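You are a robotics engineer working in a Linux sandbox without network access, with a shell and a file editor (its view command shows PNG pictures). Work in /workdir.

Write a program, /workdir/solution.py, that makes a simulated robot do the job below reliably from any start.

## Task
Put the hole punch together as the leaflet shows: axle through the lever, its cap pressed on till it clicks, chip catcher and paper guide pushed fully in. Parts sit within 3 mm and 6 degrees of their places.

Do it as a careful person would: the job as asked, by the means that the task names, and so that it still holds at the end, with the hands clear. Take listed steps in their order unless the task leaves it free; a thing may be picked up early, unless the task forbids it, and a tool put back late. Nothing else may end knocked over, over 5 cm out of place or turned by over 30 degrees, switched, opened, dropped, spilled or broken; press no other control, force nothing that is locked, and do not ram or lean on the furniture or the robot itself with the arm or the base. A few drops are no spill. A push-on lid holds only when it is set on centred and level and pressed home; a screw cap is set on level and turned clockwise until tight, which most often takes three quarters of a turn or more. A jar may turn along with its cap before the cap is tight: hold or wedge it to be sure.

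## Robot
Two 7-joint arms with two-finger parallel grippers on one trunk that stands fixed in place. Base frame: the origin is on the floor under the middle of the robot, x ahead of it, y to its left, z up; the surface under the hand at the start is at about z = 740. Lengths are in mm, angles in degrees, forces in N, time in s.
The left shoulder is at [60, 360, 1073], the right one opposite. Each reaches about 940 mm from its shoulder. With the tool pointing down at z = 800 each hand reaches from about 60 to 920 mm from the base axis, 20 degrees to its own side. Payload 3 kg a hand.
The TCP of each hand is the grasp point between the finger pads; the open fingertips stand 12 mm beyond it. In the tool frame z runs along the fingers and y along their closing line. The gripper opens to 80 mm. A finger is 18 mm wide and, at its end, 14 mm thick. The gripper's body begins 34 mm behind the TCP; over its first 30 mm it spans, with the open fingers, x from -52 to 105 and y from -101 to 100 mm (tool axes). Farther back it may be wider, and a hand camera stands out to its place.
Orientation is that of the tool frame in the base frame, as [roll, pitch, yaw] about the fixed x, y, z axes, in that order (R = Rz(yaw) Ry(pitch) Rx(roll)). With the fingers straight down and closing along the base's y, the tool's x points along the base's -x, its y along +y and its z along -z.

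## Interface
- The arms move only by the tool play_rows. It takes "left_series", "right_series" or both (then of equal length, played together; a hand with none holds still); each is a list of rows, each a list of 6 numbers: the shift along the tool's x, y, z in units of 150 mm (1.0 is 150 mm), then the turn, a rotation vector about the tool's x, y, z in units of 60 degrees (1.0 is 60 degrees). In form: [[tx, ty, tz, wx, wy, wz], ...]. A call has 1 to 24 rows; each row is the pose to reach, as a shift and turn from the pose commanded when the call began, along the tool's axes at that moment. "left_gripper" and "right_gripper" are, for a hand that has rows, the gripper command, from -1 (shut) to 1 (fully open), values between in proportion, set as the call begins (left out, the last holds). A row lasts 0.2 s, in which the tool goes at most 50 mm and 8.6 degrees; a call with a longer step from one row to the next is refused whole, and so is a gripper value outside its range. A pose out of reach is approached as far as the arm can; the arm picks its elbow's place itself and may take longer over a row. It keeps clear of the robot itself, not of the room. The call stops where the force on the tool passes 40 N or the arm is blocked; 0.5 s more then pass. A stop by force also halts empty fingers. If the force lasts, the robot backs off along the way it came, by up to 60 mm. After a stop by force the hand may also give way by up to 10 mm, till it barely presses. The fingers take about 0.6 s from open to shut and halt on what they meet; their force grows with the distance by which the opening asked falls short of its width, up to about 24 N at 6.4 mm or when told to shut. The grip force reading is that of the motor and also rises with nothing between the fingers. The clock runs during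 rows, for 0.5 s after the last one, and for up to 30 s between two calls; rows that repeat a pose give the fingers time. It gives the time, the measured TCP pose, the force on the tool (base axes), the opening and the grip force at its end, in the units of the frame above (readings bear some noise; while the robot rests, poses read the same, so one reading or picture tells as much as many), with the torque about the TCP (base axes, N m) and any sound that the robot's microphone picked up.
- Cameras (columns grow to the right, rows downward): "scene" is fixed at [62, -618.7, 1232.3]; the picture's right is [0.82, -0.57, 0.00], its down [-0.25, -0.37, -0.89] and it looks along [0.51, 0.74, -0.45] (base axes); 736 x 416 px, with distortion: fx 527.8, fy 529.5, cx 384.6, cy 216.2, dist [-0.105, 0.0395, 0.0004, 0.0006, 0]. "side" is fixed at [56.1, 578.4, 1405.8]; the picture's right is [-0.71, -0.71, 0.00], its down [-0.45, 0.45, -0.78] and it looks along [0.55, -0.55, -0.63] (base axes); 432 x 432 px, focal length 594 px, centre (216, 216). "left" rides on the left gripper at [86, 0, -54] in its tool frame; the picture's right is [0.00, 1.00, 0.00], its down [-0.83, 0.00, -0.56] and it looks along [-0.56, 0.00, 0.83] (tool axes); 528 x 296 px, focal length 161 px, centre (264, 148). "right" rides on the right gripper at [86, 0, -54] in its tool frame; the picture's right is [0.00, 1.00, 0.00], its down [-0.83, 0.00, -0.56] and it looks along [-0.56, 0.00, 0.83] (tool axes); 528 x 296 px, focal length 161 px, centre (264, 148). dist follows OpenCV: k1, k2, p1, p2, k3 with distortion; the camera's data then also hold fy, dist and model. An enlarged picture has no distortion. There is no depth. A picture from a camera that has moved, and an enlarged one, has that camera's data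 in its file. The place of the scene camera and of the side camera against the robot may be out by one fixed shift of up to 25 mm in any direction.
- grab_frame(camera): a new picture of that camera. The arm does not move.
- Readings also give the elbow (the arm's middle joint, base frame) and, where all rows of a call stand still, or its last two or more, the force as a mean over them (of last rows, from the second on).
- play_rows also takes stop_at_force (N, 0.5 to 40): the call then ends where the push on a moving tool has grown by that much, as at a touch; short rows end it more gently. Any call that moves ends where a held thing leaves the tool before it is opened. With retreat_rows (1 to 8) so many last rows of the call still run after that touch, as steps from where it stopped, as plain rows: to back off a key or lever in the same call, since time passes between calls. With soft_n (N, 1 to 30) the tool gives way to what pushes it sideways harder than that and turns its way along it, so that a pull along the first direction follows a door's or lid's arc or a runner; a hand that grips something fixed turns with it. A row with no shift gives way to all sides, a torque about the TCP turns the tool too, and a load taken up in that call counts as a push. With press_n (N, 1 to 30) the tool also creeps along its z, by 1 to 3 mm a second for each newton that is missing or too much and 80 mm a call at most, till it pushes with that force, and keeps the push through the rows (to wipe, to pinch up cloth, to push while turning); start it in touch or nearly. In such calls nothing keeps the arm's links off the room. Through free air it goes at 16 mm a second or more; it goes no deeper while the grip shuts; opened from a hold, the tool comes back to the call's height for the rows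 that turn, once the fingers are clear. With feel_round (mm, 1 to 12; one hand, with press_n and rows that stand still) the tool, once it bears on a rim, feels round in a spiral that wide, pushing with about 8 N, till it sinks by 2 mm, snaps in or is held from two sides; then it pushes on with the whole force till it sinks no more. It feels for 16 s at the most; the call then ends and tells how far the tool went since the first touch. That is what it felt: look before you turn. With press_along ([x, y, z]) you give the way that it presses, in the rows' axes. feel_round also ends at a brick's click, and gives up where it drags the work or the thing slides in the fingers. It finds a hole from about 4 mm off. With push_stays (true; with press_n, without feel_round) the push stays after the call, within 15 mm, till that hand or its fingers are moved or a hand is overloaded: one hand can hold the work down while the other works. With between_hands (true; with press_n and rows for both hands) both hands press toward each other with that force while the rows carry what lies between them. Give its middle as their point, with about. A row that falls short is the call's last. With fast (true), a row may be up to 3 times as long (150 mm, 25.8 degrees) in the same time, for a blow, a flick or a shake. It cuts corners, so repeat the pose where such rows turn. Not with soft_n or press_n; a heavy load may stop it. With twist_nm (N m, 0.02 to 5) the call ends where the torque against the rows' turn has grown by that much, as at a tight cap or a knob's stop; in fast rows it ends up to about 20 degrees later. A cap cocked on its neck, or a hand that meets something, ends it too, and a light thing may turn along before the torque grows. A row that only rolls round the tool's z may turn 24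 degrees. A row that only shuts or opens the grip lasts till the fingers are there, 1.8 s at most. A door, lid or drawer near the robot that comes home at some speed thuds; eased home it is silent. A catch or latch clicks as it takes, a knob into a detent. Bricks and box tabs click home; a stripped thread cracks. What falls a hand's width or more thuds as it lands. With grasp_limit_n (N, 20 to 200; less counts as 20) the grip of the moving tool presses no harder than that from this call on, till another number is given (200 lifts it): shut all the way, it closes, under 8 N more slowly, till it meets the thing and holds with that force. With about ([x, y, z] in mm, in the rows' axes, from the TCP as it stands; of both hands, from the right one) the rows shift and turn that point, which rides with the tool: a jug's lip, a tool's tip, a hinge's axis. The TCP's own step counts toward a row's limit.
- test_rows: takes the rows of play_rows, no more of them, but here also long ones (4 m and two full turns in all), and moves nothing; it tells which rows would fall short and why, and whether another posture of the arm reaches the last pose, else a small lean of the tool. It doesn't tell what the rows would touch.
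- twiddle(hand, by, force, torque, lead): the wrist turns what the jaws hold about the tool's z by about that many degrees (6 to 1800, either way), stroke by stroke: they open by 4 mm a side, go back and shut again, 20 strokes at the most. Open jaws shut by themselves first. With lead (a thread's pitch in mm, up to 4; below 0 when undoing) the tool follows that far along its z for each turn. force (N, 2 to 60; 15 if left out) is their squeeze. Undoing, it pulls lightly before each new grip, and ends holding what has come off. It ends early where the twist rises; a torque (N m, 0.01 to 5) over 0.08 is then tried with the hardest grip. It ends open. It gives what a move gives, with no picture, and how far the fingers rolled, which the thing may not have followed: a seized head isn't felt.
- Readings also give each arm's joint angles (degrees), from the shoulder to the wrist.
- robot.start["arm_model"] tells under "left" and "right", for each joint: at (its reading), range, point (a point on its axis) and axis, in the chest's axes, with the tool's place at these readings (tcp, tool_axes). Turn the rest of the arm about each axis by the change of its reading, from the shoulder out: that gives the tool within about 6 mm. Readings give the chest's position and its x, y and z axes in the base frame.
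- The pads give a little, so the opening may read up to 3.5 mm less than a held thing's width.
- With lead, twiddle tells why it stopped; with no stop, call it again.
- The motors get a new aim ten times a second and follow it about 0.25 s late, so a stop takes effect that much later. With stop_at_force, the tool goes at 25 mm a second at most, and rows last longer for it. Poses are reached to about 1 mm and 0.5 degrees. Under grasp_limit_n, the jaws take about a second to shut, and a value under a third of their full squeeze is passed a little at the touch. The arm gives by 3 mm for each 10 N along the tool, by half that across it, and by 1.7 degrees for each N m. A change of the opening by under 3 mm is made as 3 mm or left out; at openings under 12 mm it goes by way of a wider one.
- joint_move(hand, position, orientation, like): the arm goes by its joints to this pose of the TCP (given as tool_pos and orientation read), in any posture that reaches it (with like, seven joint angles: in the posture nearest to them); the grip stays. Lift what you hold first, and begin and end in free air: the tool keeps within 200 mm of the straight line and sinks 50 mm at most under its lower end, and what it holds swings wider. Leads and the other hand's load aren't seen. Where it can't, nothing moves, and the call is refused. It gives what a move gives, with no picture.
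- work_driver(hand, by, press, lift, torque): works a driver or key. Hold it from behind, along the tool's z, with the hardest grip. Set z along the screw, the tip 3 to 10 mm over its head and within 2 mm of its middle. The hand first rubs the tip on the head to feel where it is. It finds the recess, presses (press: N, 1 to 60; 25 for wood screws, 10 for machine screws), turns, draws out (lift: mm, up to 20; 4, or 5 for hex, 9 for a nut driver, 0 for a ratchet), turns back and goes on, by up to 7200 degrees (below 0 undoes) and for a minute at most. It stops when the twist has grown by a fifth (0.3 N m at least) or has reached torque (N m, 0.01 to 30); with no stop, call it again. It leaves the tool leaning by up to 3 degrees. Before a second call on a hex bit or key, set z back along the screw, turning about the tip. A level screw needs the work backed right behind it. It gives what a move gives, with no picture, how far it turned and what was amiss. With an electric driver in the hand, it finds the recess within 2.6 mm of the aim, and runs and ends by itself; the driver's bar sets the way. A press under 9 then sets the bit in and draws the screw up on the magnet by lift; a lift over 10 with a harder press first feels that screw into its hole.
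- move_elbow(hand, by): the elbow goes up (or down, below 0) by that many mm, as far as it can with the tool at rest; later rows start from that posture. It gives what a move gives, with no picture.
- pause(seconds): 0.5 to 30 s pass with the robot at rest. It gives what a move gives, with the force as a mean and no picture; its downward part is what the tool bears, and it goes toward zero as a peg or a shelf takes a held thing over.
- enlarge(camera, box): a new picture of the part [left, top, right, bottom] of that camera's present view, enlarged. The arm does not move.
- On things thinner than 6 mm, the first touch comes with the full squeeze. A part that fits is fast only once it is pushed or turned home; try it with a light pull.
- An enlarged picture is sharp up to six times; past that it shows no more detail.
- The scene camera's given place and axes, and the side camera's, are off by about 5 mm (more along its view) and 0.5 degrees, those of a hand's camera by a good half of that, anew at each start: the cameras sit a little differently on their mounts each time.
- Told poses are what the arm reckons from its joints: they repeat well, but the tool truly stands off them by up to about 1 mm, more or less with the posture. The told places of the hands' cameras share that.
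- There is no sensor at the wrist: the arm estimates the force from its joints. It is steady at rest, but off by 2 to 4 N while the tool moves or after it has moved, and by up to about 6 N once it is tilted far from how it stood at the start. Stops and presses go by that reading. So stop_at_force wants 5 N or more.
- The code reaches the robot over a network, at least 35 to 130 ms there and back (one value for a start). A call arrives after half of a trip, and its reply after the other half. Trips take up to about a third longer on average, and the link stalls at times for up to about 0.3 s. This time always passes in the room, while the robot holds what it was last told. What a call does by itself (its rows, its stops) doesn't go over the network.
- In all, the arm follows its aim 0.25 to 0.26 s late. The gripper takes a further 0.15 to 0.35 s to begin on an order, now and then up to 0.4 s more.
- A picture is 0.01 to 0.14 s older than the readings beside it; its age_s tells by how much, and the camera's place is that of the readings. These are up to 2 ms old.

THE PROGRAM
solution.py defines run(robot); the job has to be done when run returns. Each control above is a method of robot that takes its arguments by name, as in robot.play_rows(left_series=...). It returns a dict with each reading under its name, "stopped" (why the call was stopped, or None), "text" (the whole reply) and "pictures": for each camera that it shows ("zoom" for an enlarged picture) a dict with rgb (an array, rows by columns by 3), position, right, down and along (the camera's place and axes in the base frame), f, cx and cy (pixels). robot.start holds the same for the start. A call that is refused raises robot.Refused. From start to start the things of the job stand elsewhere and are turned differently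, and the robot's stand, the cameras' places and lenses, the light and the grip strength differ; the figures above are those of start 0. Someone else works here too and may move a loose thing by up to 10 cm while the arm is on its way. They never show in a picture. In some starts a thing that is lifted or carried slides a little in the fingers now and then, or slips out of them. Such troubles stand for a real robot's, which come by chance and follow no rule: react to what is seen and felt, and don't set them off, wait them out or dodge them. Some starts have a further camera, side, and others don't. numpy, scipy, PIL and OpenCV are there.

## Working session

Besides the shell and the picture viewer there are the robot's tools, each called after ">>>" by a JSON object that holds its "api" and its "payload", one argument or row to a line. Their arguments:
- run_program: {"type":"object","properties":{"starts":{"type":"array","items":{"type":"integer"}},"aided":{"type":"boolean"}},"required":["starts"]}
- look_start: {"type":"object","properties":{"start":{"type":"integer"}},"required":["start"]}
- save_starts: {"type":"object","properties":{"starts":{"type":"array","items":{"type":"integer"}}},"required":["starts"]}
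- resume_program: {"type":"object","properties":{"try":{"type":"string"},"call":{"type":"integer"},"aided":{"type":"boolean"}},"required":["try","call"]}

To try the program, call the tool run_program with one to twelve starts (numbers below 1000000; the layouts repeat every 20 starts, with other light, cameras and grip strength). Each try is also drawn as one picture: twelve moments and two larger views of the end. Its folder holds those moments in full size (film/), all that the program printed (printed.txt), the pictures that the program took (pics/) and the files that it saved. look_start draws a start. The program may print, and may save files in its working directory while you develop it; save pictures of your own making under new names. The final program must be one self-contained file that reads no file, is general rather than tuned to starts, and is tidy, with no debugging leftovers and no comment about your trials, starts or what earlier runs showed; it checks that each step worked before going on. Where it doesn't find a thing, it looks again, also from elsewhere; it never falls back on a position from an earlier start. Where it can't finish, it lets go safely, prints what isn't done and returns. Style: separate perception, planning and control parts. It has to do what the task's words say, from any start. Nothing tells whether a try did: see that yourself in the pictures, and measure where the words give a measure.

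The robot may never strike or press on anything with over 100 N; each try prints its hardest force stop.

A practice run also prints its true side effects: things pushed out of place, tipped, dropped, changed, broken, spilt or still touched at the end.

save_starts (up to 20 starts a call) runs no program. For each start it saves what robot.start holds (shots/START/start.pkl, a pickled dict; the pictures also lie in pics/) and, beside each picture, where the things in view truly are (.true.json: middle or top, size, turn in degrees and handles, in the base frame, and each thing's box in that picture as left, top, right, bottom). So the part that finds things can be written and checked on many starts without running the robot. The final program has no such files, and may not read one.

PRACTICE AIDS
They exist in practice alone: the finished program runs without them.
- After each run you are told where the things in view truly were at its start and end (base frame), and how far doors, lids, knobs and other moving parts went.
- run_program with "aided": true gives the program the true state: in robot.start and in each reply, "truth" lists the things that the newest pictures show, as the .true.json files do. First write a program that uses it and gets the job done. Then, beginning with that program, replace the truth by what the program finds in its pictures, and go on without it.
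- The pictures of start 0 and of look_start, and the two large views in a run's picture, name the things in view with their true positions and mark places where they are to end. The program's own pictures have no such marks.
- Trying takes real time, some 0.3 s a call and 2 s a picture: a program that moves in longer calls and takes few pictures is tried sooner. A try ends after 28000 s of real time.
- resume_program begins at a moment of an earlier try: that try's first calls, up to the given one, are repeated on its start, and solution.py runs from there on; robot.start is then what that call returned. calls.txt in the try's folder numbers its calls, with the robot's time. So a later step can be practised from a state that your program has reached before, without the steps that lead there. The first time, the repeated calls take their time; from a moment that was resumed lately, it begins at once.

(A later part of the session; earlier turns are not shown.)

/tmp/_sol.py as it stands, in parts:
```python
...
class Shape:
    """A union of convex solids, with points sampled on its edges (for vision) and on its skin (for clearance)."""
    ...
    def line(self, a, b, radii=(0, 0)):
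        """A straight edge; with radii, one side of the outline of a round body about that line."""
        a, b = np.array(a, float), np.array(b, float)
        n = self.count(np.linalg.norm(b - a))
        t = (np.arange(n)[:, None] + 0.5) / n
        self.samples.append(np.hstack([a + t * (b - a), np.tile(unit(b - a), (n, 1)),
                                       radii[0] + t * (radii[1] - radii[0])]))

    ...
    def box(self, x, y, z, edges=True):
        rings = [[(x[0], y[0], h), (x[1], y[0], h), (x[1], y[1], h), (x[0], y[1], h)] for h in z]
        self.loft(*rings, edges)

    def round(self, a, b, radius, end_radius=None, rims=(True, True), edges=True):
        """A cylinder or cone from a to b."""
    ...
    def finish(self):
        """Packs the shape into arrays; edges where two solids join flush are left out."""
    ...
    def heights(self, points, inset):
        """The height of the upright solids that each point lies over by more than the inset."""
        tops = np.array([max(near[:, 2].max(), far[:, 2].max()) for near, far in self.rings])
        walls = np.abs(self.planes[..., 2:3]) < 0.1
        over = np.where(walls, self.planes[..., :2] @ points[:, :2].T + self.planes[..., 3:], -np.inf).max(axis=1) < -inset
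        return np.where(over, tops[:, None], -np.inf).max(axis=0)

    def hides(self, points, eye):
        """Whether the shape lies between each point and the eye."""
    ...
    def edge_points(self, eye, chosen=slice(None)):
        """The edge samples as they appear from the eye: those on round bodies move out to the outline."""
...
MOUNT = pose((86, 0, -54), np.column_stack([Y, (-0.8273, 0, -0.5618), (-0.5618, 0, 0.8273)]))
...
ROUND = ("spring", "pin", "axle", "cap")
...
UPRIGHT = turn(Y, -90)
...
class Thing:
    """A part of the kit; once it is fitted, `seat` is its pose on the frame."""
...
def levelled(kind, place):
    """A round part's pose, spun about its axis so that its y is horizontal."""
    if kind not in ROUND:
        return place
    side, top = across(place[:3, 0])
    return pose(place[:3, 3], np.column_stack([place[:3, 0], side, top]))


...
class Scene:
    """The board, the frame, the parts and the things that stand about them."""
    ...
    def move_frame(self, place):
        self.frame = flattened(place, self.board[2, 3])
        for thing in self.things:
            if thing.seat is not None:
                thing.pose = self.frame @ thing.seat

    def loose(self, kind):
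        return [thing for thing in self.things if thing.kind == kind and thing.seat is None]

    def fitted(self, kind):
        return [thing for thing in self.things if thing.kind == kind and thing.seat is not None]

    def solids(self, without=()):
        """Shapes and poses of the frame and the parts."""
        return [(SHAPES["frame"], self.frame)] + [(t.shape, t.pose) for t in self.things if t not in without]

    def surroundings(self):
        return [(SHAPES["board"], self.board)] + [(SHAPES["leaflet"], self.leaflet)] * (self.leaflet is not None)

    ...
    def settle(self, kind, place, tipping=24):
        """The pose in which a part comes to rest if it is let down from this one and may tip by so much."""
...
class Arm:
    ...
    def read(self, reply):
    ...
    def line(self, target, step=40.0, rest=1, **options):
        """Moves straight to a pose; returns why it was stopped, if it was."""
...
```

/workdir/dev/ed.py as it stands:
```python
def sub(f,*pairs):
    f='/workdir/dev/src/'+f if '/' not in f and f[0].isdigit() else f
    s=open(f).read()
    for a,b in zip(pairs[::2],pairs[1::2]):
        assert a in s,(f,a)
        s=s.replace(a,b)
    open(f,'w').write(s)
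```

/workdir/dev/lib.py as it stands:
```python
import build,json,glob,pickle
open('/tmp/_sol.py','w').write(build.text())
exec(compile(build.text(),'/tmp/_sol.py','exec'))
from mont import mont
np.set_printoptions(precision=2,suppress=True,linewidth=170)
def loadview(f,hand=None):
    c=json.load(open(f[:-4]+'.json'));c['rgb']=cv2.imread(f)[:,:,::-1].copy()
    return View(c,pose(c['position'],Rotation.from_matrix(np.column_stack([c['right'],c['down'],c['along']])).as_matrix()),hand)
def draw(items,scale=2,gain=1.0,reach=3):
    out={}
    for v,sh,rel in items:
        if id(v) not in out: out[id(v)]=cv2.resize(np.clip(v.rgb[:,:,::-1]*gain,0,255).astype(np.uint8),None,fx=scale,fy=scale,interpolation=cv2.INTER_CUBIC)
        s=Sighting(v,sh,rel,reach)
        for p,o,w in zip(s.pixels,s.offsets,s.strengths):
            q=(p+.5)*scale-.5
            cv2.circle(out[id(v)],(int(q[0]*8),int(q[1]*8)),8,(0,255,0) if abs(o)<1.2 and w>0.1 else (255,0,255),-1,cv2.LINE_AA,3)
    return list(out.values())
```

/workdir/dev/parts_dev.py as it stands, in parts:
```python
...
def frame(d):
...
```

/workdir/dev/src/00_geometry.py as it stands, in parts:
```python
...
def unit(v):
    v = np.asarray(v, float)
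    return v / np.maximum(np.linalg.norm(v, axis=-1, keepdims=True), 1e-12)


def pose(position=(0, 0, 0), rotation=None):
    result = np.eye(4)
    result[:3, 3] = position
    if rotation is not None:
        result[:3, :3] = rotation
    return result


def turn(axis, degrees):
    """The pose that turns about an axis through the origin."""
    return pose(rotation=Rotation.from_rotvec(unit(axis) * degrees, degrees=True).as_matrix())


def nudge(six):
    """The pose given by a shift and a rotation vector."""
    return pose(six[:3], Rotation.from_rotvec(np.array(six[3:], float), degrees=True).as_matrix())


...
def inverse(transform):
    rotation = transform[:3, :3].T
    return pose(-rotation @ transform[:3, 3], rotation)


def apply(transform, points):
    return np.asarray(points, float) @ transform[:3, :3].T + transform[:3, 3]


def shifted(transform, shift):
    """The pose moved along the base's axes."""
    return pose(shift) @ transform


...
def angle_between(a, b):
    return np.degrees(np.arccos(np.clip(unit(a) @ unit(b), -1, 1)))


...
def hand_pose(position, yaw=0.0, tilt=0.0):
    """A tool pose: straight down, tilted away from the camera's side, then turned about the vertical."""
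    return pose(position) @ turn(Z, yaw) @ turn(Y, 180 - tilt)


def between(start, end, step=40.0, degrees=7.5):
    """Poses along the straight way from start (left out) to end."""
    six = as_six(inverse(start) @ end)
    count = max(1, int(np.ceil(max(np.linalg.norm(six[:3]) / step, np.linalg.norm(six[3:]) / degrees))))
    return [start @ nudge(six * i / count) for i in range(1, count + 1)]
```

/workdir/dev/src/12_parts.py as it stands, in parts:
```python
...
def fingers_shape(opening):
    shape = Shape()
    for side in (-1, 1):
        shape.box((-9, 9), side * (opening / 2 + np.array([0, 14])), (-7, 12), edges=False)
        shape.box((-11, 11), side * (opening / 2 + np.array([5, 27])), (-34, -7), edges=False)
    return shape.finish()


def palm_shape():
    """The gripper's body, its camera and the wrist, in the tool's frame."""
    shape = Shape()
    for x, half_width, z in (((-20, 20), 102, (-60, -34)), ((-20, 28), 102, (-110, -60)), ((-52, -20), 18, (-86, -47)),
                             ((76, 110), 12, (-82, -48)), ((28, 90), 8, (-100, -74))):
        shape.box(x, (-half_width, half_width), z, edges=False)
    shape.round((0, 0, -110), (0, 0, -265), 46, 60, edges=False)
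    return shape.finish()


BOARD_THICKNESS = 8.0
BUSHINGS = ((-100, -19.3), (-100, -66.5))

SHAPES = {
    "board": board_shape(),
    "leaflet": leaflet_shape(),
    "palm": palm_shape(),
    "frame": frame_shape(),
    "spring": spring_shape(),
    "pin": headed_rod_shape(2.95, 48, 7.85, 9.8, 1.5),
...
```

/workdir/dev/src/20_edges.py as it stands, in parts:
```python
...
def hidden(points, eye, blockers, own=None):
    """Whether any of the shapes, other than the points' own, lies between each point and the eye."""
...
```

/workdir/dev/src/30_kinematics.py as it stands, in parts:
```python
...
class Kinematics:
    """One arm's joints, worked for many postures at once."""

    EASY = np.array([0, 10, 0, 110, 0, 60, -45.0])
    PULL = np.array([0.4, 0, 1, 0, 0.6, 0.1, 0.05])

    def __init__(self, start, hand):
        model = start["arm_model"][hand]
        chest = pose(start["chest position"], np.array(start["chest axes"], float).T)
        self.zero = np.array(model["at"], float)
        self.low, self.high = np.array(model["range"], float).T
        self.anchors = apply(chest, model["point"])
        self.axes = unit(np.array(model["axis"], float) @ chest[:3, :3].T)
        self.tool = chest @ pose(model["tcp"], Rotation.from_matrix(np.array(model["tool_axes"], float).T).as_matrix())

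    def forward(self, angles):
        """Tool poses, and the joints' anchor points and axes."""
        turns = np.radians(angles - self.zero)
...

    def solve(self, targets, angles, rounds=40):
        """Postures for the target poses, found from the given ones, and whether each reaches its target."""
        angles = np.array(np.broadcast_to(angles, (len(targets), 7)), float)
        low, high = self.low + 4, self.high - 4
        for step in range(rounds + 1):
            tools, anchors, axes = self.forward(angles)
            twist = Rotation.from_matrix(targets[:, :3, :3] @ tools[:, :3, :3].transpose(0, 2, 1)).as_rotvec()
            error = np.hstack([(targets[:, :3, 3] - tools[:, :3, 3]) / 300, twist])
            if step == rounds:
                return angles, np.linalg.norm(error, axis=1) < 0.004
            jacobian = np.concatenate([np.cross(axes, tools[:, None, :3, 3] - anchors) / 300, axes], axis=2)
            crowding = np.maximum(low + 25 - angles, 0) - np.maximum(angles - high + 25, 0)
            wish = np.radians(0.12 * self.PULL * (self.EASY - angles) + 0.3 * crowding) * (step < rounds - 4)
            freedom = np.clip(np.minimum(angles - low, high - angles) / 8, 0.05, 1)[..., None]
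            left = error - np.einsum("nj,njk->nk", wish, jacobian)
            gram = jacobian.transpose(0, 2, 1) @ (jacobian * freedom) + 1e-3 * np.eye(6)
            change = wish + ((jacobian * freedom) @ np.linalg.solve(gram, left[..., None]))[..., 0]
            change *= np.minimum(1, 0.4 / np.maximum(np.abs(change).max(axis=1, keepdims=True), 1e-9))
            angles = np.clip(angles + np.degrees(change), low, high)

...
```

```bash
cd /workdir/dev; python3 - <<'E'
from ed import sub
s=open('src/12_parts.py').read()
a=s.index('def palm_shape');b=s.index('BOARD_THICKNESS = 8.0')
s=s[:a]+'''def palm_shape():
    """The gripper's body and the wrist, in the tool's frame."""
    shape = Shape()
    shape.box((-20, 20), (-102, 102), (-60, -34), edges=False)
    shape.box((-20, 28), (-102, 102), (-110, -60), edges=False)
    shape.box((-52, -20), (-18, 18), (-86, -47), edges=False)
    shape.round((0, 0, -110), (0, 0, -265), 46, 60, edges=False)
    return shape.finish()


def camera_shape():
    shape = Shape()
    shape.box((76, 110), (-12, 12), (-82, -48), edges=False)
    shape.box((28, 90), (-8, 8), (-100, -74), edges=False)
    return shape.finish()


'''+s[b:]
s=s.replace('''    "palm": palm_shape(),
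''','''    "palm": palm_shape(),
    "camera": camera_shape(),
''')
open('src/12_parts.py','w').write(s)
sub('30_kinematics.py','''    PULL = np.array([0.4, 0, 1, 0, 0.6, 0.1, 0.05])
''','''    PULL = np.array([0.4, 0, 1, 0, 0.6, 0.1, 0.05])
    ARM_BALLS = ((1, 2, 0.5, 75), (1, 2, 1, 75), (3, 4, 0, 75), (3, 4, 0.25, 70), (3, 4, 0.5, 65), (3, 4, 0.75, 65), (3, 4, 1, 70))
    HAND_BALLS = np.array([(0, 0, -215, 65), (0, 0, -140, 52), (-15, 0, -72, 48), (4, 62, -72, 55), (4, -62, -72, 55),
                           (92, 0, -68, 28), (0, 20, -12, 26), (0, -20, -12, 26)], float)
    RADII = np.r_[[ball[3] for ball in ARM_BALLS], HAND_BALLS[:, 3]]
''','''    def solve(self''','''    def balls(self, angles):
        """The centres of balls that enclose the arm and the hand."""
        tools, anchors, _ = self.forward(np.atleast_2d(angles))
        links = [anchors[:, a] + share * (anchors[:, b] - anchors[:, a]) for a, b, share, _ in self.ARM_BALLS]
        hand = self.HAND_BALLS[:, :3] @ tools[:, :3, :3].transpose(0, 2, 1) + tools[:, None, :3, 3]
        return np.concatenate([np.stack(links, axis=1), hand], axis=1)

    def solve(self''')
s=open('src/30_kinematics.py').read().rstrip()+'\n'
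open('src/30_kinematics.py','w').write('\n'+s)
sub('00_geometry.py','''def between(''','''def lean_and_yaw(tool):
    """Splits a tool's rotation into a lean from straight down (a rotation vector) and a turn about the vertical."""
    lean = unit(np.cross(-Z, tool[:3, 2])) * angle_between(-Z, tool[:3, 2])
    forward = -nudge(np.r_[0, 0, 0, -lean])[:3, :3] @ tool[:3, 0]
    return lean, np.degrees(np.arctan2(forward[1], forward[0]))


def between(''')
E
cat > src/32_clearance.py <<'E'


# ======================================================================================================================
# Planning: clearance
# ======================================================================================================================

STILL = np.zeros((1, 3))


class Terrain:
    """The heights of everything on the table, also widened by several margins."""

    MARGINS = (1, 3, 7, 18)
    SIZE = np.array([1000, 1400])
    FINGER_COSTS = np.array([np.inf, 0.8, 0.25, 0, 0])
    PALM_COSTS = np.array([np.inf, np.inf, 0.8, 0.25, 0])
    PALM = np.vstack([SHAPES["palm"].skin(9.0), SHAPES["camera"].skin(7.0)])

    def __init__(self, scene, without=()):
        self.origin = np.round(scene.board[:2, 3] - self.SIZE / 2)
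        self.heights = np.full(self.SIZE, scene.table, np.float32)
        np.maximum.at(self.heights, self.cells(scene.clutter), scene.clutter[:, 2])
        self.heights = cv2.dilate(self.heights, np.ones((15, 15)))
        for shape, place in scene.surroundings() + scene.solids(without):
            self.add(shape, place @ pose(-6 * X) if shape is SHAPES["leaflet"] else place)
        discs = [cv2.getStructuringElement(cv2.MORPH_ELLIPSE, (2 * margin + 1,) * 2) for margin in self.MARGINS]
        self.widened = np.dstack([cv2.dilate(self.heights, disc) for disc in discs])

    def cells(self, points):
        return tuple(np.moveaxis(np.clip(points[..., :2] - self.origin + 0.5, 0, self.SIZE - 1).astype(int), -1, 0))

    def add(self, shape, place):
        for planes, rings in zip(shape.planes @ inverse(place), shape.rings):
            rows, columns = (slice(c.min(), c.max() + 1) for c in self.cells(apply(place, np.vstack(rings))))
            x, y = np.ogrid[rows, columns]
            a, b, c, d = np.unique(planes, axis=0).T[..., None, None]
            c = np.where(np.abs(c) < 1e-4, 1e-4, c)
            levels = -(a * (x + self.origin[0]) + b * (y + self.origin[1]) + d) / c
            top, bottom = np.where(c > 0, levels, np.inf).min(axis=0), np.where(c < 0, levels, -np.inf).max(axis=0)
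            self.heights[rows, columns] = np.maximum(self.heights[rows, columns], np.where(top > bottom, top, 0))

    def room(self, points, shifts=STILL):
        """For each shift of the points, how many of the margins they keep from everything."""
        near = points[points[:, 2] + shifts[:, 2].min() < self.widened[self.cells(points)][:, -1]]
        moved = near + shifts[:, None]
        return (moved[..., 2:] > self.widened[self.cells(moved)]).all(axis=1).sum(axis=1)

    def hand_costs(self, tool, opening, shifts=STILL):
        """How tight it is for the hand at each shift of a pose; infinite where it would touch."""
        fingers = apply(tool, fingers_shape(round(opening)).skin(5.0))
        return (self.FINGER_COSTS[self.room(fingers - 1.2 * Z, shifts)]
                + self.PALM_COSTS[self.room(apply(tool, self.PALM) - 4 * Z, shifts)])

    def flat_spots(self, radius, near, count):
        """Places with nothing round them within the radius, the nearest to a point first."""
        steps = cv2.morphologyEx(self.heights, cv2.MORPH_GRADIENT, np.ones((3, 3))) > 0.3
        free = cv2.distanceTransform((~steps).astype(np.uint8), cv2.DIST_L2, 5)[::10, ::10]
        spots = np.argwhere(free > radius) * 10 + self.origin
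        for _ in range(count):
            spot = spots[np.linalg.norm(spots - near, axis=1).argmin()]
            yield np.r_[spot, self.heights[self.cells(spot)]]
            spots = spots[np.linalg.norm(spots - spot, axis=1) > 80]


def arm_gaps(arm, angles, other_angles, terrain):
    """For each posture, how far the arm keeps from the other arm and its forearm from the things on the table."""
    balls, radii = arm.kinematics.balls(angles), Kinematics.RADII
    apart = np.linalg.norm(balls[:, :, None] - arm.other.kinematics.balls(other_angles), axis=3) - radii[:, None] - radii
    links = len(Kinematics.ARM_BALLS)
    rims = balls[:, :links, None] + radii[:links, None, None] * np.array([-Z, X - 0.5 * Z, Y - 0.5 * Z, -Y - 0.5 * Z])
    above = rims[..., 2] - terrain.widened[terrain.cells(rims)][..., -1]
    return np.minimum(apart.min(axis=(1, 2)), above.min(axis=(1, 2)))


def reach_costs(arm, tools, other_angles, terrain):
    """How awkward each tool pose is for the arm, with the other arm in the given posture."""
    angles, strain = arm.kinematics.postures(tools)
    gaps = arm_gaps(arm, angles, other_angles, terrain)
    leans = np.degrees(np.arccos(np.clip(-tools[:, 2, 2], -1, 1)))
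    return strain + np.where(gaps < 12, np.inf, np.maximum(1 - gaps / 60, 0)) + 0.5 * (leans / 60) ** 2
E
cat > src/34_grasps.py <<'E'


# ======================================================================================================================
# Planning: grasps and transfers
# ======================================================================================================================

# The lines on which the pads can bear: a frame at the line's middle whose y is the closing line, the line's length, and
# the part's width there.
GRIPS = {
    "spring": [(pose((9.75, 0, 0)), 19.5, 13.7), (pose((9.75, 0, 0)) @ turn(Z, 90), 10, 19.5)],
    "pin": [(pose((43.1, 0, 0)), 9.8, 15.7)],
    "lever": [(pose((67, 0, 8.7)) @ turn(Y, -15), 18, 34)],
    "axle": [(pose((140.2, 0, 0)), 14.3, 17.9)],
    "cap": [(pose((8.4, 0, 0)), 16.8, 17.8)],
    "catcher": [(pose((123, 0, 14)), 15.8, 30.4)],
    "guide": [(pose((137.4, 0, 15)), 12.8, 21.4)],
}
SLACK = 11.0


class Seat:
    """Where a part belongs on the frame, and how it gets there.

    `stages` are the distances from home at which it is lined up; it may be let go as far as `short` from home.
    `brace` is where the other hand's fingertips hold the frame against the push, and their opening.
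    """

    def __init__(self, place, way, stages, hands=("left", "right"), short=0.0, brace=None):
        self.pose, self.way, self.stages, self.hands, self.short, self.brace = place, way, stages, hands, short, brace

    def before(self, distance):
        return shifted(self.pose, -distance * self.way)


SEATS = {
    "spring": [Seat(pose((15, y, 44.6)) @ UPRIGHT, -Z, (11,)) for y in (-40, 40)],
    "pin": [Seat(pose((15, y, 26.2)) @ UPRIGHT, -Z, (45, 23)) for y in (-40, 40)],
    "lever": [Seat(pose((57, 0, 79.1)) @ turn(Z, 180), -Z, (34, 11))],
    "axle": [Seat(pose((57, 72, 79.1)) @ turn(Z, -90), Y, (141, 117), ("right",), 0, ((57, 61, 79), 18))],
    "cap": [Seat(pose((57, 61.5, 79.1)) @ turn(Z, 90), -Y, (17,), ("left",), 0, ((57, -75.3, 79), 0))],
    "catcher": [Seat(pose((15, 54.2, 4.4)) @ turn(Z, -90), Y, (123, 101), ("right",), 45, ((15, 61, 15), 24))],
    "guide": [Seat(pose((-43.4, -18, 4.4)) @ turn(Z, 90), -Y, (87, 65), ("left",), 0, ((-43.4, -61, 15), 24))],
}


class Grasps:
    """Grasps of a part that differ only by a shift: a tool pose in the part's frame, the shifts, and their costs."""

    SHIFTS = np.array([(x, 0, z) for x in range(-6, 11, 2) for z in range(11)], float)

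    def __init__(self, kind, grip, angle, yaw):
        line, length, self.width = grip
        self.tool = line @ turn(Y, angle) @ hand_pose((0, 0, 0), yaw)
        self.shifts = self.SHIFTS * (1, 1, 1 if abs(angle) <= 90 else -1) @ line[:3, :3].T
        back, shifts = inverse(self.tool), (self.shifts @ self.tool[:3, :3])[:, None]
        contact = apply(back @ line, np.outer(np.linspace(-0.5, 0.5, 21) * length, X)) - shifts
        inset = np.min([9 - np.abs(contact[..., 0]), 12 - contact[..., 2], contact[..., 2] + 7], axis=0)
        bearing = np.clip(inset / 4, 0, 1).mean(axis=1) * length
        self.costs = np.where(bearing > 2.5, 8 / np.maximum(bearing, 1), np.inf) - 0.01 * inset.max(axis=1)
        skin = apply(back, SHAPES[kind].skin(7.0))
        for shape, margin in ((fingers_shape(round(self.width + 6)), 1), (SHAPES["palm"], 4), (SHAPES["camera"], 4)):
            near = skin[shape.distance(skin) < 20]
            if len(near):
                self.costs[shape.distance((near - shifts).reshape(-1, 3)).reshape(len(shifts), -1).min(axis=1) < margin] = np.inf


@functools.cache
def grasps_of(kind):
    angles = np.arange(-90, 91, 11.25) if kind in ROUND else np.arange(-180, 180, 15)
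    families = [Grasps(kind, grip, angle, yaw) for grip in GRIPS[kind] for angle in angles for yaw in (0, 180)]
    return [family for family in families if np.isfinite(family.costs).any()]


def equivalents(kind, place):
    """The poses in which a part would look the same."""
    places = [levelled(kind, place) @ turn(X, spin) for spin in range(0, 360, 15)] if kind in ROUND else [place]
    return places + [p @ pose((19.5, 0, 0)) @ turn(Z, 180) for p in places] * (kind == "spring")


def rate_holds(arm, terrain, kind, places):
    """For every grasp, the cost of holding the part at the best of these places, and which place that is."""
    families = grasps_of(kind)
    table = np.full((len(places), len(families), len(Grasps.SHIFTS)), np.inf)
    tools = np.array(places)[:, None] @ np.array([family.tool for family in families])
    chosen = np.argwhere((tools[..., 2, 2] < -0.35) & (np.abs(tools[..., 2, 1]) < 0.4))
    if len(chosen):
        for (i, j), cost in zip(chosen, reach_costs(arm, tools[tuple(chosen.T)], arm.other.parked, terrain)):
            if np.isfinite(cost):
                shifts = families[j].shifts @ places[i][:3, :3].T
                table[i, j] = cost + 2 * abs(tools[i, j, 2, 1]) + terrain.hand_costs(tools[i, j], families[j].width + SLACK, shifts)
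    return table.min(axis=0), table.argmin(axis=0)


class Transfer:
    """An arm's best way of taking a part from one of its equivalent poses to one of several others."""

    def __init__(self, arm, kind, origins, goals, takes, gives):
        families = grasps_of(kind)
        costs = np.array([family.costs for family in families]) + takes[0] + gives[0]
        best = np.unravel_index(costs.argmin(), costs.shape)
        family = families[best[0]]
        self.arm, self.cost, self.width, self.seat = arm, costs[best], family.width, None
        self.grasp = shifted(family.tool, family.shifts[best[1]])
        self.origin, self.goal = origins[takes[1][best]], goals[gives[1][best]]


def resting_poses(scene, terrain, kind):
    """Free places at which a part can be put down to be gripped anew."""
    shape = SHAPES[kind]
    postures = [turn(Z, heading) for heading in range(0, 360, 45)] + [UPRIGHT] * (kind in ("spring", "cap"))
    for spot in terrain.flat_spots(shape.extent + 30, scene.board[:2, 3] * (1, 0.5) - (130, 0), 3):
        for posture in postures:
            yield scene.settle(kind, pose(spot) @ posture @ pose(-shape.middle), 10 * (kind in ("pin", "axle", "lever")))


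def plan_transfer(scene, arms, thing, seats):
    """How to take a part to a free seat, or else to a place from which it can go there next."""
    kind, terrain = thing.kind, Terrain(scene, [thing])
    origins = equivalents(kind, thing.pose)
    takes = {arm: rate_holds(arm, terrain, kind, origins) for arm in arms}
    endings = []
    for seat, arm in itertools.product(seats, arms):
        for short in {seat.short, seat.short / 2, 0} if arm.hand in seat.hands else ():
            goals = equivalents(kind, scene.frame @ seat.before(short))
            costs, which = rate_holds(arm, terrain, kind, goals)
            endings.append((arm, goals, (costs + short / 100, which), seat))

    def onward(places, holds):
        plans = [Transfer(arm, kind, places, goals, holds[arm], gives) for arm, goals, gives, _ in endings]
        for plan, ending in zip(plans, endings):
            plan.seat = ending[-1]
        return min(plans, key=lambda plan: plan.cost)

    best = onward(origins, takes)
    least = best.cost - 2.5
    for place in resting_poses(scene, terrain, kind) if best.cost > 5 else ():
        places = equivalents(kind, place)
        holds = {arm: rate_holds(arm, terrain, kind, places) for arm in arms}
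        first = min((Transfer(arm, kind, origins, places, takes[arm], holds[arm]) for arm in arms), key=lambda plan: plan.cost)
        cost = 0.5 * first.cost + onward(places, holds).cost
        if cost < least:
            best, least = first, cost
    return best if np.isfinite(best.cost) else None
E
cat > src/36_routes.py <<'E'


# ======================================================================================================================
# Planning: viewpoints, pushes and routes
# ======================================================================================================================

def plan_view(arm, terrain, focus, subjects, blockers, taken, distances):
    """The tool pose from which the arm's camera best sees the subjects, from a new direction.

    A subject is a shape, its pose, and how far from the focus its edges count. `taken` are earlier camera places.
    """
    tools = []
    for yaw, elevation, distance in itertools.product(range(0, 360, 20), (20, 35, 50, 65, 82), distances):
        tool = hand_pose((0, 0, 0), yaw, 48 - elevation)
        tools.append(shifted(tool, focus - apply(tool @ MOUNT, distance * unit((0, -0.14, 1)))))
    costs = 0.6 * reach_costs(arm, np.array(tools), arm.other.angles, terrain)
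    for i in np.flatnonzero(np.isfinite(costs)):
        eye = apply(tools[i], MOUNT[:3, 3])
        costs[i] += terrain.hand_costs(shifted(tools[i], -15 * Z), arm.opening)[0] + 0.6 * np.log(np.linalg.norm(eye - focus))
        costs[i] -= sum(0.8 * np.log(0.1 + np.sin(np.radians(angle_between(eye - focus, old - focus))) ** 2) for old in taken)
        for shape, place, radius in subjects if np.isfinite(costs[i]) else ():
            near = np.flatnonzero(np.linalg.norm(apply(place, shape.points) - focus, axis=1) < radius)
            near, local = near[::len(near) // 90 + 1], apply(inverse(place), eye)
            points = shape.edge_points(local, near)
            seen = ~shape.hides(points, local) & ~hidden(apply(place, points), eye, blockers, shape)
            costs[i] -= np.log(0.01 + np.mean(seen * np.linalg.norm(np.cross(shape.tangents[near], unit(points - local)), axis=1)))
    return tools[costs.argmin()] if np.isfinite(costs.min()) else None


def plan_touch(arm, terrain, point, direction, opening, other_angles):
    """The tool pose whose fingertips bear on a point of an upright face, pushing along a level direction."""
    heading = np.degrees(np.arctan2(direction[1], direction[0]))
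    tools = []
    for tilt, side, rise in itertools.product((20, 30, 40, 50, 60), (1, -1), (0, 3)):
        tool = hand_pose((0, 0, 0), heading + 90 - 90 * side, side * tilt)
        tools.append(shifted(tool, point + rise * Z - apply(tool, (-9 * side, 0, 12))))
    costs = reach_costs(arm, np.array(tools), other_angles, terrain) + np.tile([0, 0.3], len(tools) // 2)
    costs += [terrain.hand_costs(shifted(tool, -4 * direction), opening)[0] for tool in tools]
    return tools[costs.argmin()] if np.isfinite(costs.min()) else None


def plan_route(arm, terrain, target):
    """Poses that lead to the target: up, across at the least height that is clear, and down; and the last posture."""
    goal = arm.kinematics.postures(target[None])[0][0]
    (lean, yaw), (last_lean, last_yaw) = lean_and_yaw(arm.tool), lean_and_yaw(target)
    swung = [lean_and_yaw(tool)[1] for tool in arm.kinematics.forward(np.linspace(arm.angles, goal, 12))[0]]
    last_yaw += 360 * round((np.unwrap([yaw] + swung, period=360)[-1] - last_yaw) / 360)
    start, end = arm.tool[:3, 3], target[:3, 3]
    count = int(max(np.linalg.norm(end - start) / 34, (abs(last_yaw - yaw) + np.linalg.norm(last_lean - lean)) / 7)) + 2
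    shares = np.linspace(0, 1, count)
    turns = [nudge(np.r_[0, 0, 0, lean + t * (last_lean - lean)]) @ hand_pose((0, 0, 0), yaw + t * (last_yaw - yaw)) for t in shares]
    outline = [terrain.PALM, fingers_shape(round(arm.opening)).skin(5.0)]
    if arm.load:
        outline.append(apply(arm.load.pose, arm.load.shape.skin(7.0)))
    outline = np.vstack(outline)
    for height in np.arange(min(start[2], end[2]), 1250, 20):
        first, last = np.maximum(start, (-np.inf, -np.inf, height)), np.maximum(end, (-np.inf, -np.inf, height))
        across_poses = [shifted(rotation, first + t * (last - first)) for rotation, t in zip(turns, shares)]
        if any(terrain.room(apply(tool, outline) - 10 * Z)[0] < len(terrain.MARGINS) for tool in across_poses):
            continue
        poses = between(arm.tool, across_poses[0], 30) + across_poses[1:] + between(across_poses[-1], target, 30)
        angles, reached = arm.kinematics.solve(np.array(poses), np.linspace(arm.angles, goal, len(poses)), 25)
        if reached.mean() > 0.85 and arm_gaps(arm, angles, arm.other.angles, terrain).min() > 0:
            return poses, goal
    return None, goal
E
cat > t11.py <<'E'
from lib import *
import time,sys
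class A:
    def __init__(s,st,h):
        s.hand=h;s.side=1 if h=='left' else -1;s.kinematics=Kinematics(st,h);s.load=None;s.opening=30
        s.tool=hand_pose((430,s.side*440,1100),-s.side*25,-15);s.parked=s.angles=s.kinematics.postures(s.tool[None])[0][0]
def desc(T):
    l,y=lean_and_yaw(T);z=T[:3,2];return 'lean%2.0f@%4.0f yaw%4.0f cam%s'%(np.linalg.norm(l),np.degrees(np.arctan2(z[1],z[0])),y,'low' if T[2,0]<-.01 else 'high')
def load(s):
    sc=Scene();sc.frame,sc.board,sc.leaflet,sc.clutter,th=pickle.load(open(f'scene{s}.pkl','rb'));sc.things=[Thing(*t) for t in th]
    st=pickle.load(open(f'../shots/{s%20}/start.pkl','rb'));arms=[A(st,'left'),A(st,'right')];arms[0].other,arms[1].other=arms[1],arms[0]
    return sc,arms
if __name__=='__main__':
  for s in map(int,sys.argv[1:]):
    sc,arms=load(s);print('==',s,sc.frame[:3,3])
    for kind in 'spring spring pin pin lever axle cap catcher guide'.split():
        if not sc.loose(kind): continue
        th=sc.loose(kind)[0];seats=[q for q in SEATS[kind] if not any(np.allclose(q.pose,t.seat) for t in sc.fitted(kind))]
        for leg in range(3):
            t0=time.time();p=plan_transfer(sc,arms,th,seats)
            if p is None: print(kind,'NO PLAN',th.middle-sc.frame[:3,3],th.pose[:3,0]);break
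            print('%-7s %-5s %.1f'%(kind,p.arm.hand,p.cost),np.round(th.middle-sc.frame[:3,3]),'ax%.1f'%th.pose[2,0],'|',desc(p.origin@p.grasp),'|',desc(p.goal@p.grasp),'| g',p.grasp[:3,3],'' if p.seat else 'STAGE %s'%np.round(p.goal[:3,3]),'%.0fs'%(time.time()-t0))
            th.pose=p.goal
            if p.seat: break
        th.seat=(p.seat if p and p.seat else seats[0]).pose;sc.move_frame(sc.frame)
E
export OMP_NUM_THREADS=1 OPENBLAS_NUM_THREADS=1; (python3 t11.py 22 23  > /tmp/a.txt 2>&1 & sleep 2; python3 t11.py 25 32 > /tmp/b.txt 2>&1; wait); cat /tmp/a.txt /tmp/b.txt
```

```text
== 22 [630.45  35.52 748.  ]
spring  left  0.6 [-40.  97.  10.] ax1.0 | lean12@ 106 yaw -75 camhigh | lean11@ -15 yaw 165 camhigh | g [17.75  0.    0.  ]  9s
spring  left  0.8 [40. 94. 10.] ax1.0 | lean11@ -95 yaw  90 camhigh | lean11@  -0 yaw 180 camhigh | g [17.75  0.    5.  ]  6s
pin     right 2.7 [-168.   -4.    2.] ax-0.1 | lean48@ -28 yaw 152 camhigh | lean45@  15 yaw  15 camlow | g [47.1  0.   8. ]  3s
pin     left  2.7 [-194.  -57.   -0.] ax-0.0 | lean46@  58 yaw-122 camhigh | lean45@  -0 yaw  -0 camlow | g [45.1  0.   9. ]  2s
lever   left  0.5 [ 29. 201.  22.] ax0.0 | lean 1@  24 yaw -90 camhigh | lean 0@   0 yaw   0 camhigh | g [66.22  0.   11.6 ]  1s
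axle    right 1.7 [  76. -176.   18.] ax0.0 | lean15@  -3 yaw  90 camhigh | lean 0@  90 yaw  90 camhigh | g [146.2   0.    3. ]  0s
cap     left  0.9 [ -51. -254.   14.] ax0.1 | lean 3@  -0 yaw 180 camhigh | lean 0@ -90 yaw -90 camhigh | g [12.4  0.   2. ]  1s
catcher right 1.4 [-165. -174.   13.] ax-0.0 | lean 4@ 165 yaw  81 camhigh | lean 0@  90 yaw  90 camhigh | g [123.   0.  16.]  0s
guide   left  1.1 [-127.  270.   14.] ax0.0 | lean 1@  74 yaw -28 camhigh | lean 0@ -90 yaw -90 camhigh | g [137.4   0.   23. ]  0s
== 23 [729.49 -15.03 747.85]
spring  left  0.7 [-137.   88.   10.] ax1.0 | lean11@ -57 yaw -60 camlow | lean11@ -15 yaw -15 camlow | g [17.75  0.    0.  ]  8s
spring  left  2.4 [-172.   30.   -1.] ax-0.0 | lean21@  -3 yaw  -3 camlow | lean68@  30 yaw-150 camhigh | g [15.75  0.    9.  ]  7s
pin NO PLAN [-191.52 -235.34   -2.39] [ 0.69 -0.71  0.13]
pin     right 2.4 [-170.  167.    2.] ax-0.1 | lean26@  10 yaw  10 camlow | lean68@ -30 yaw 150 camhigh | g [45.1  0.   8. ]  2s
lever NO PLAN [  2.42 209.72  10.38] [-0.61 -0.77 -0.19]
axle    right 1.3 [  75. -176.   18.] ax0.0 | lean11@  89 yaw  89 camlow | lean11@  90 yaw  90 camlow | g [148.2   0.    7. ]  0s
cap     right 0.6 [ -51. -254.   14.] ax0.0 | lean 3@  -0 yaw 180 camhigh | lean 0@  -0 yaw  -0 camhigh | g [8.4 0.  8. ] STAGE [518. -85. 749.] 11s
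cap     left  0.9 [-220.  -70.    1.] ax0.0 | lean 0@  -0 yaw  -0 camhigh | lean 0@ -90 yaw -90 camhigh | g [12.4  0.   5. ]  1s
catcher right 1.3 [ -11. -361.    5.] ax-0.0 | lean 2@-179 yaw 154 camlow | lean 0@  90 yaw  90 camhigh | g [123.   0.  16.]  0s
guide   left  2.5 [-178.  266.    6.] ax0.0 | lean15@-113 yaw  68 camhigh | lean15@ -90 yaw  90 camhigh | g [135.4   0.   22. ]  0s
== 25 [629.7   35.35 747.75]
spring  right 0.6 [  23. -245.   10.] ax1.0 | lean10@  59 yaw  60 camlow | lean11@  15 yaw  15 camlow | g [17.75  0.    0.  ]  8s
spring  left  1.2 [108.  86.   2.] ax1.0 | lean11@-176 yaw  -0 camhigh | lean11@ -15 yaw 165 camhigh | g [19.75  0.    6.  ]  6s
pin     right 2.3 [  33. -174.    6.] ax0.1 | lean14@ -15 yaw -15 camlow | lean68@ -30 yaw 150 camhigh | g [45.1  0.   7. ]  3s
pin     left  2.4 [ -48. -125.    8.] ax-0.0 | lean23@  21 yaw  21 camlow | lean68@  30 yaw-150 camhigh | g [45.1  0.   8. ]  2s
lever   left  0.8 [ 29. 228.  11.] ax-0.2 | lean10@  33 yaw  36 camlow | lean 0@   0 yaw   0 camhigh | g [67.38  0.   15.01]  0s
axle    right 1.2 [  75. -176.   18.] ax0.0 | lean 1@ -90 yaw  90 camhigh | lean 0@  90 yaw  90 camhigh | g [146.2   0.    2. ]  0s
cap     left  1.0 [ -51. -255.   14.] ax-0.0 | lean13@  -0 yaw  -0 camlow | lean11@ -90 yaw -90 camlow | g [14.4  0.   7. ]  1s
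catcher right 1.6 [ -35. -364.    5.] ax-0.0 | lean30@-127 yaw  51 camhigh | lean30@  90 yaw -90 camhigh | g [119.   0.  17.]  0s
guide   left  0.6 [-104.  195.   14.] ax0.0 | lean 1@ 133 yaw-105 camhigh | lean 0@ -90 yaw -90 camhigh | g [137.4   0.   17. ]  0s
== 32 [630.58 -65.57 747.98]
spring  left  2.6 [-171.    2.   -1.] ax-0.0 | lean20@  -1 yaw  -1 camlow | lean67@  15 yaw-165 camhigh | g [3.75 0.   9.  ]  11s
spring  left  0.6 [-158.   52.   10.] ax1.0 | lean11@ -44 yaw -45 camlow | lean11@ -15 yaw -15 camlow | g [17.75  0.    0.  ]  6s
pin     right 2.0 [-172. -295.   -2.] ax0.2 | lean47@ 116 yaw -64 camhigh | lean34@ -15 yaw -15 camlow | g [47.1  0.   7. ]  3s
pin     left  2.0 [-177.  -37.    2.] ax0.3 | lean16@ 176 yaw 176 camlow | lean56@  30 yaw-150 camhigh | g [45.1  0.   8. ]  2s
lever   left  0.5 [  2. 168.  22.] ax0.0 | lean 3@  -4 yaw 158 camhigh | lean 0@  -0 yaw  -0 camhigh | g [66.22  0.   11.6 ]  0s
axle    right 1.2 [  73. -176.   18.] ax0.0 | lean 0@  90 yaw  90 camhigh | lean 0@  90 yaw  90 camhigh | g [146.2   0.    2. ]  0s
cap     left  2.6 [ -52. -254.   14.] ax0.1 | lean21@ -45 yaw-179 camhigh | lean11@  90 yaw -90 camhigh | g [14.4  0.   9. ]  0s
catcher right 1.8 [-251. -131.    5.] ax0.0 | lean29@  93 yaw -89 camhigh | lean30@  90 yaw -90 camhigh | g [129.   0.  19.]  0s
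guide   left  0.8 [-183.  188.   11.] ax-0.1 | lean 5@ -95 yaw -58 camlow | lean 0@ -90 yaw -90 camhigh | g [137.4   0.   17. ]  0s
```

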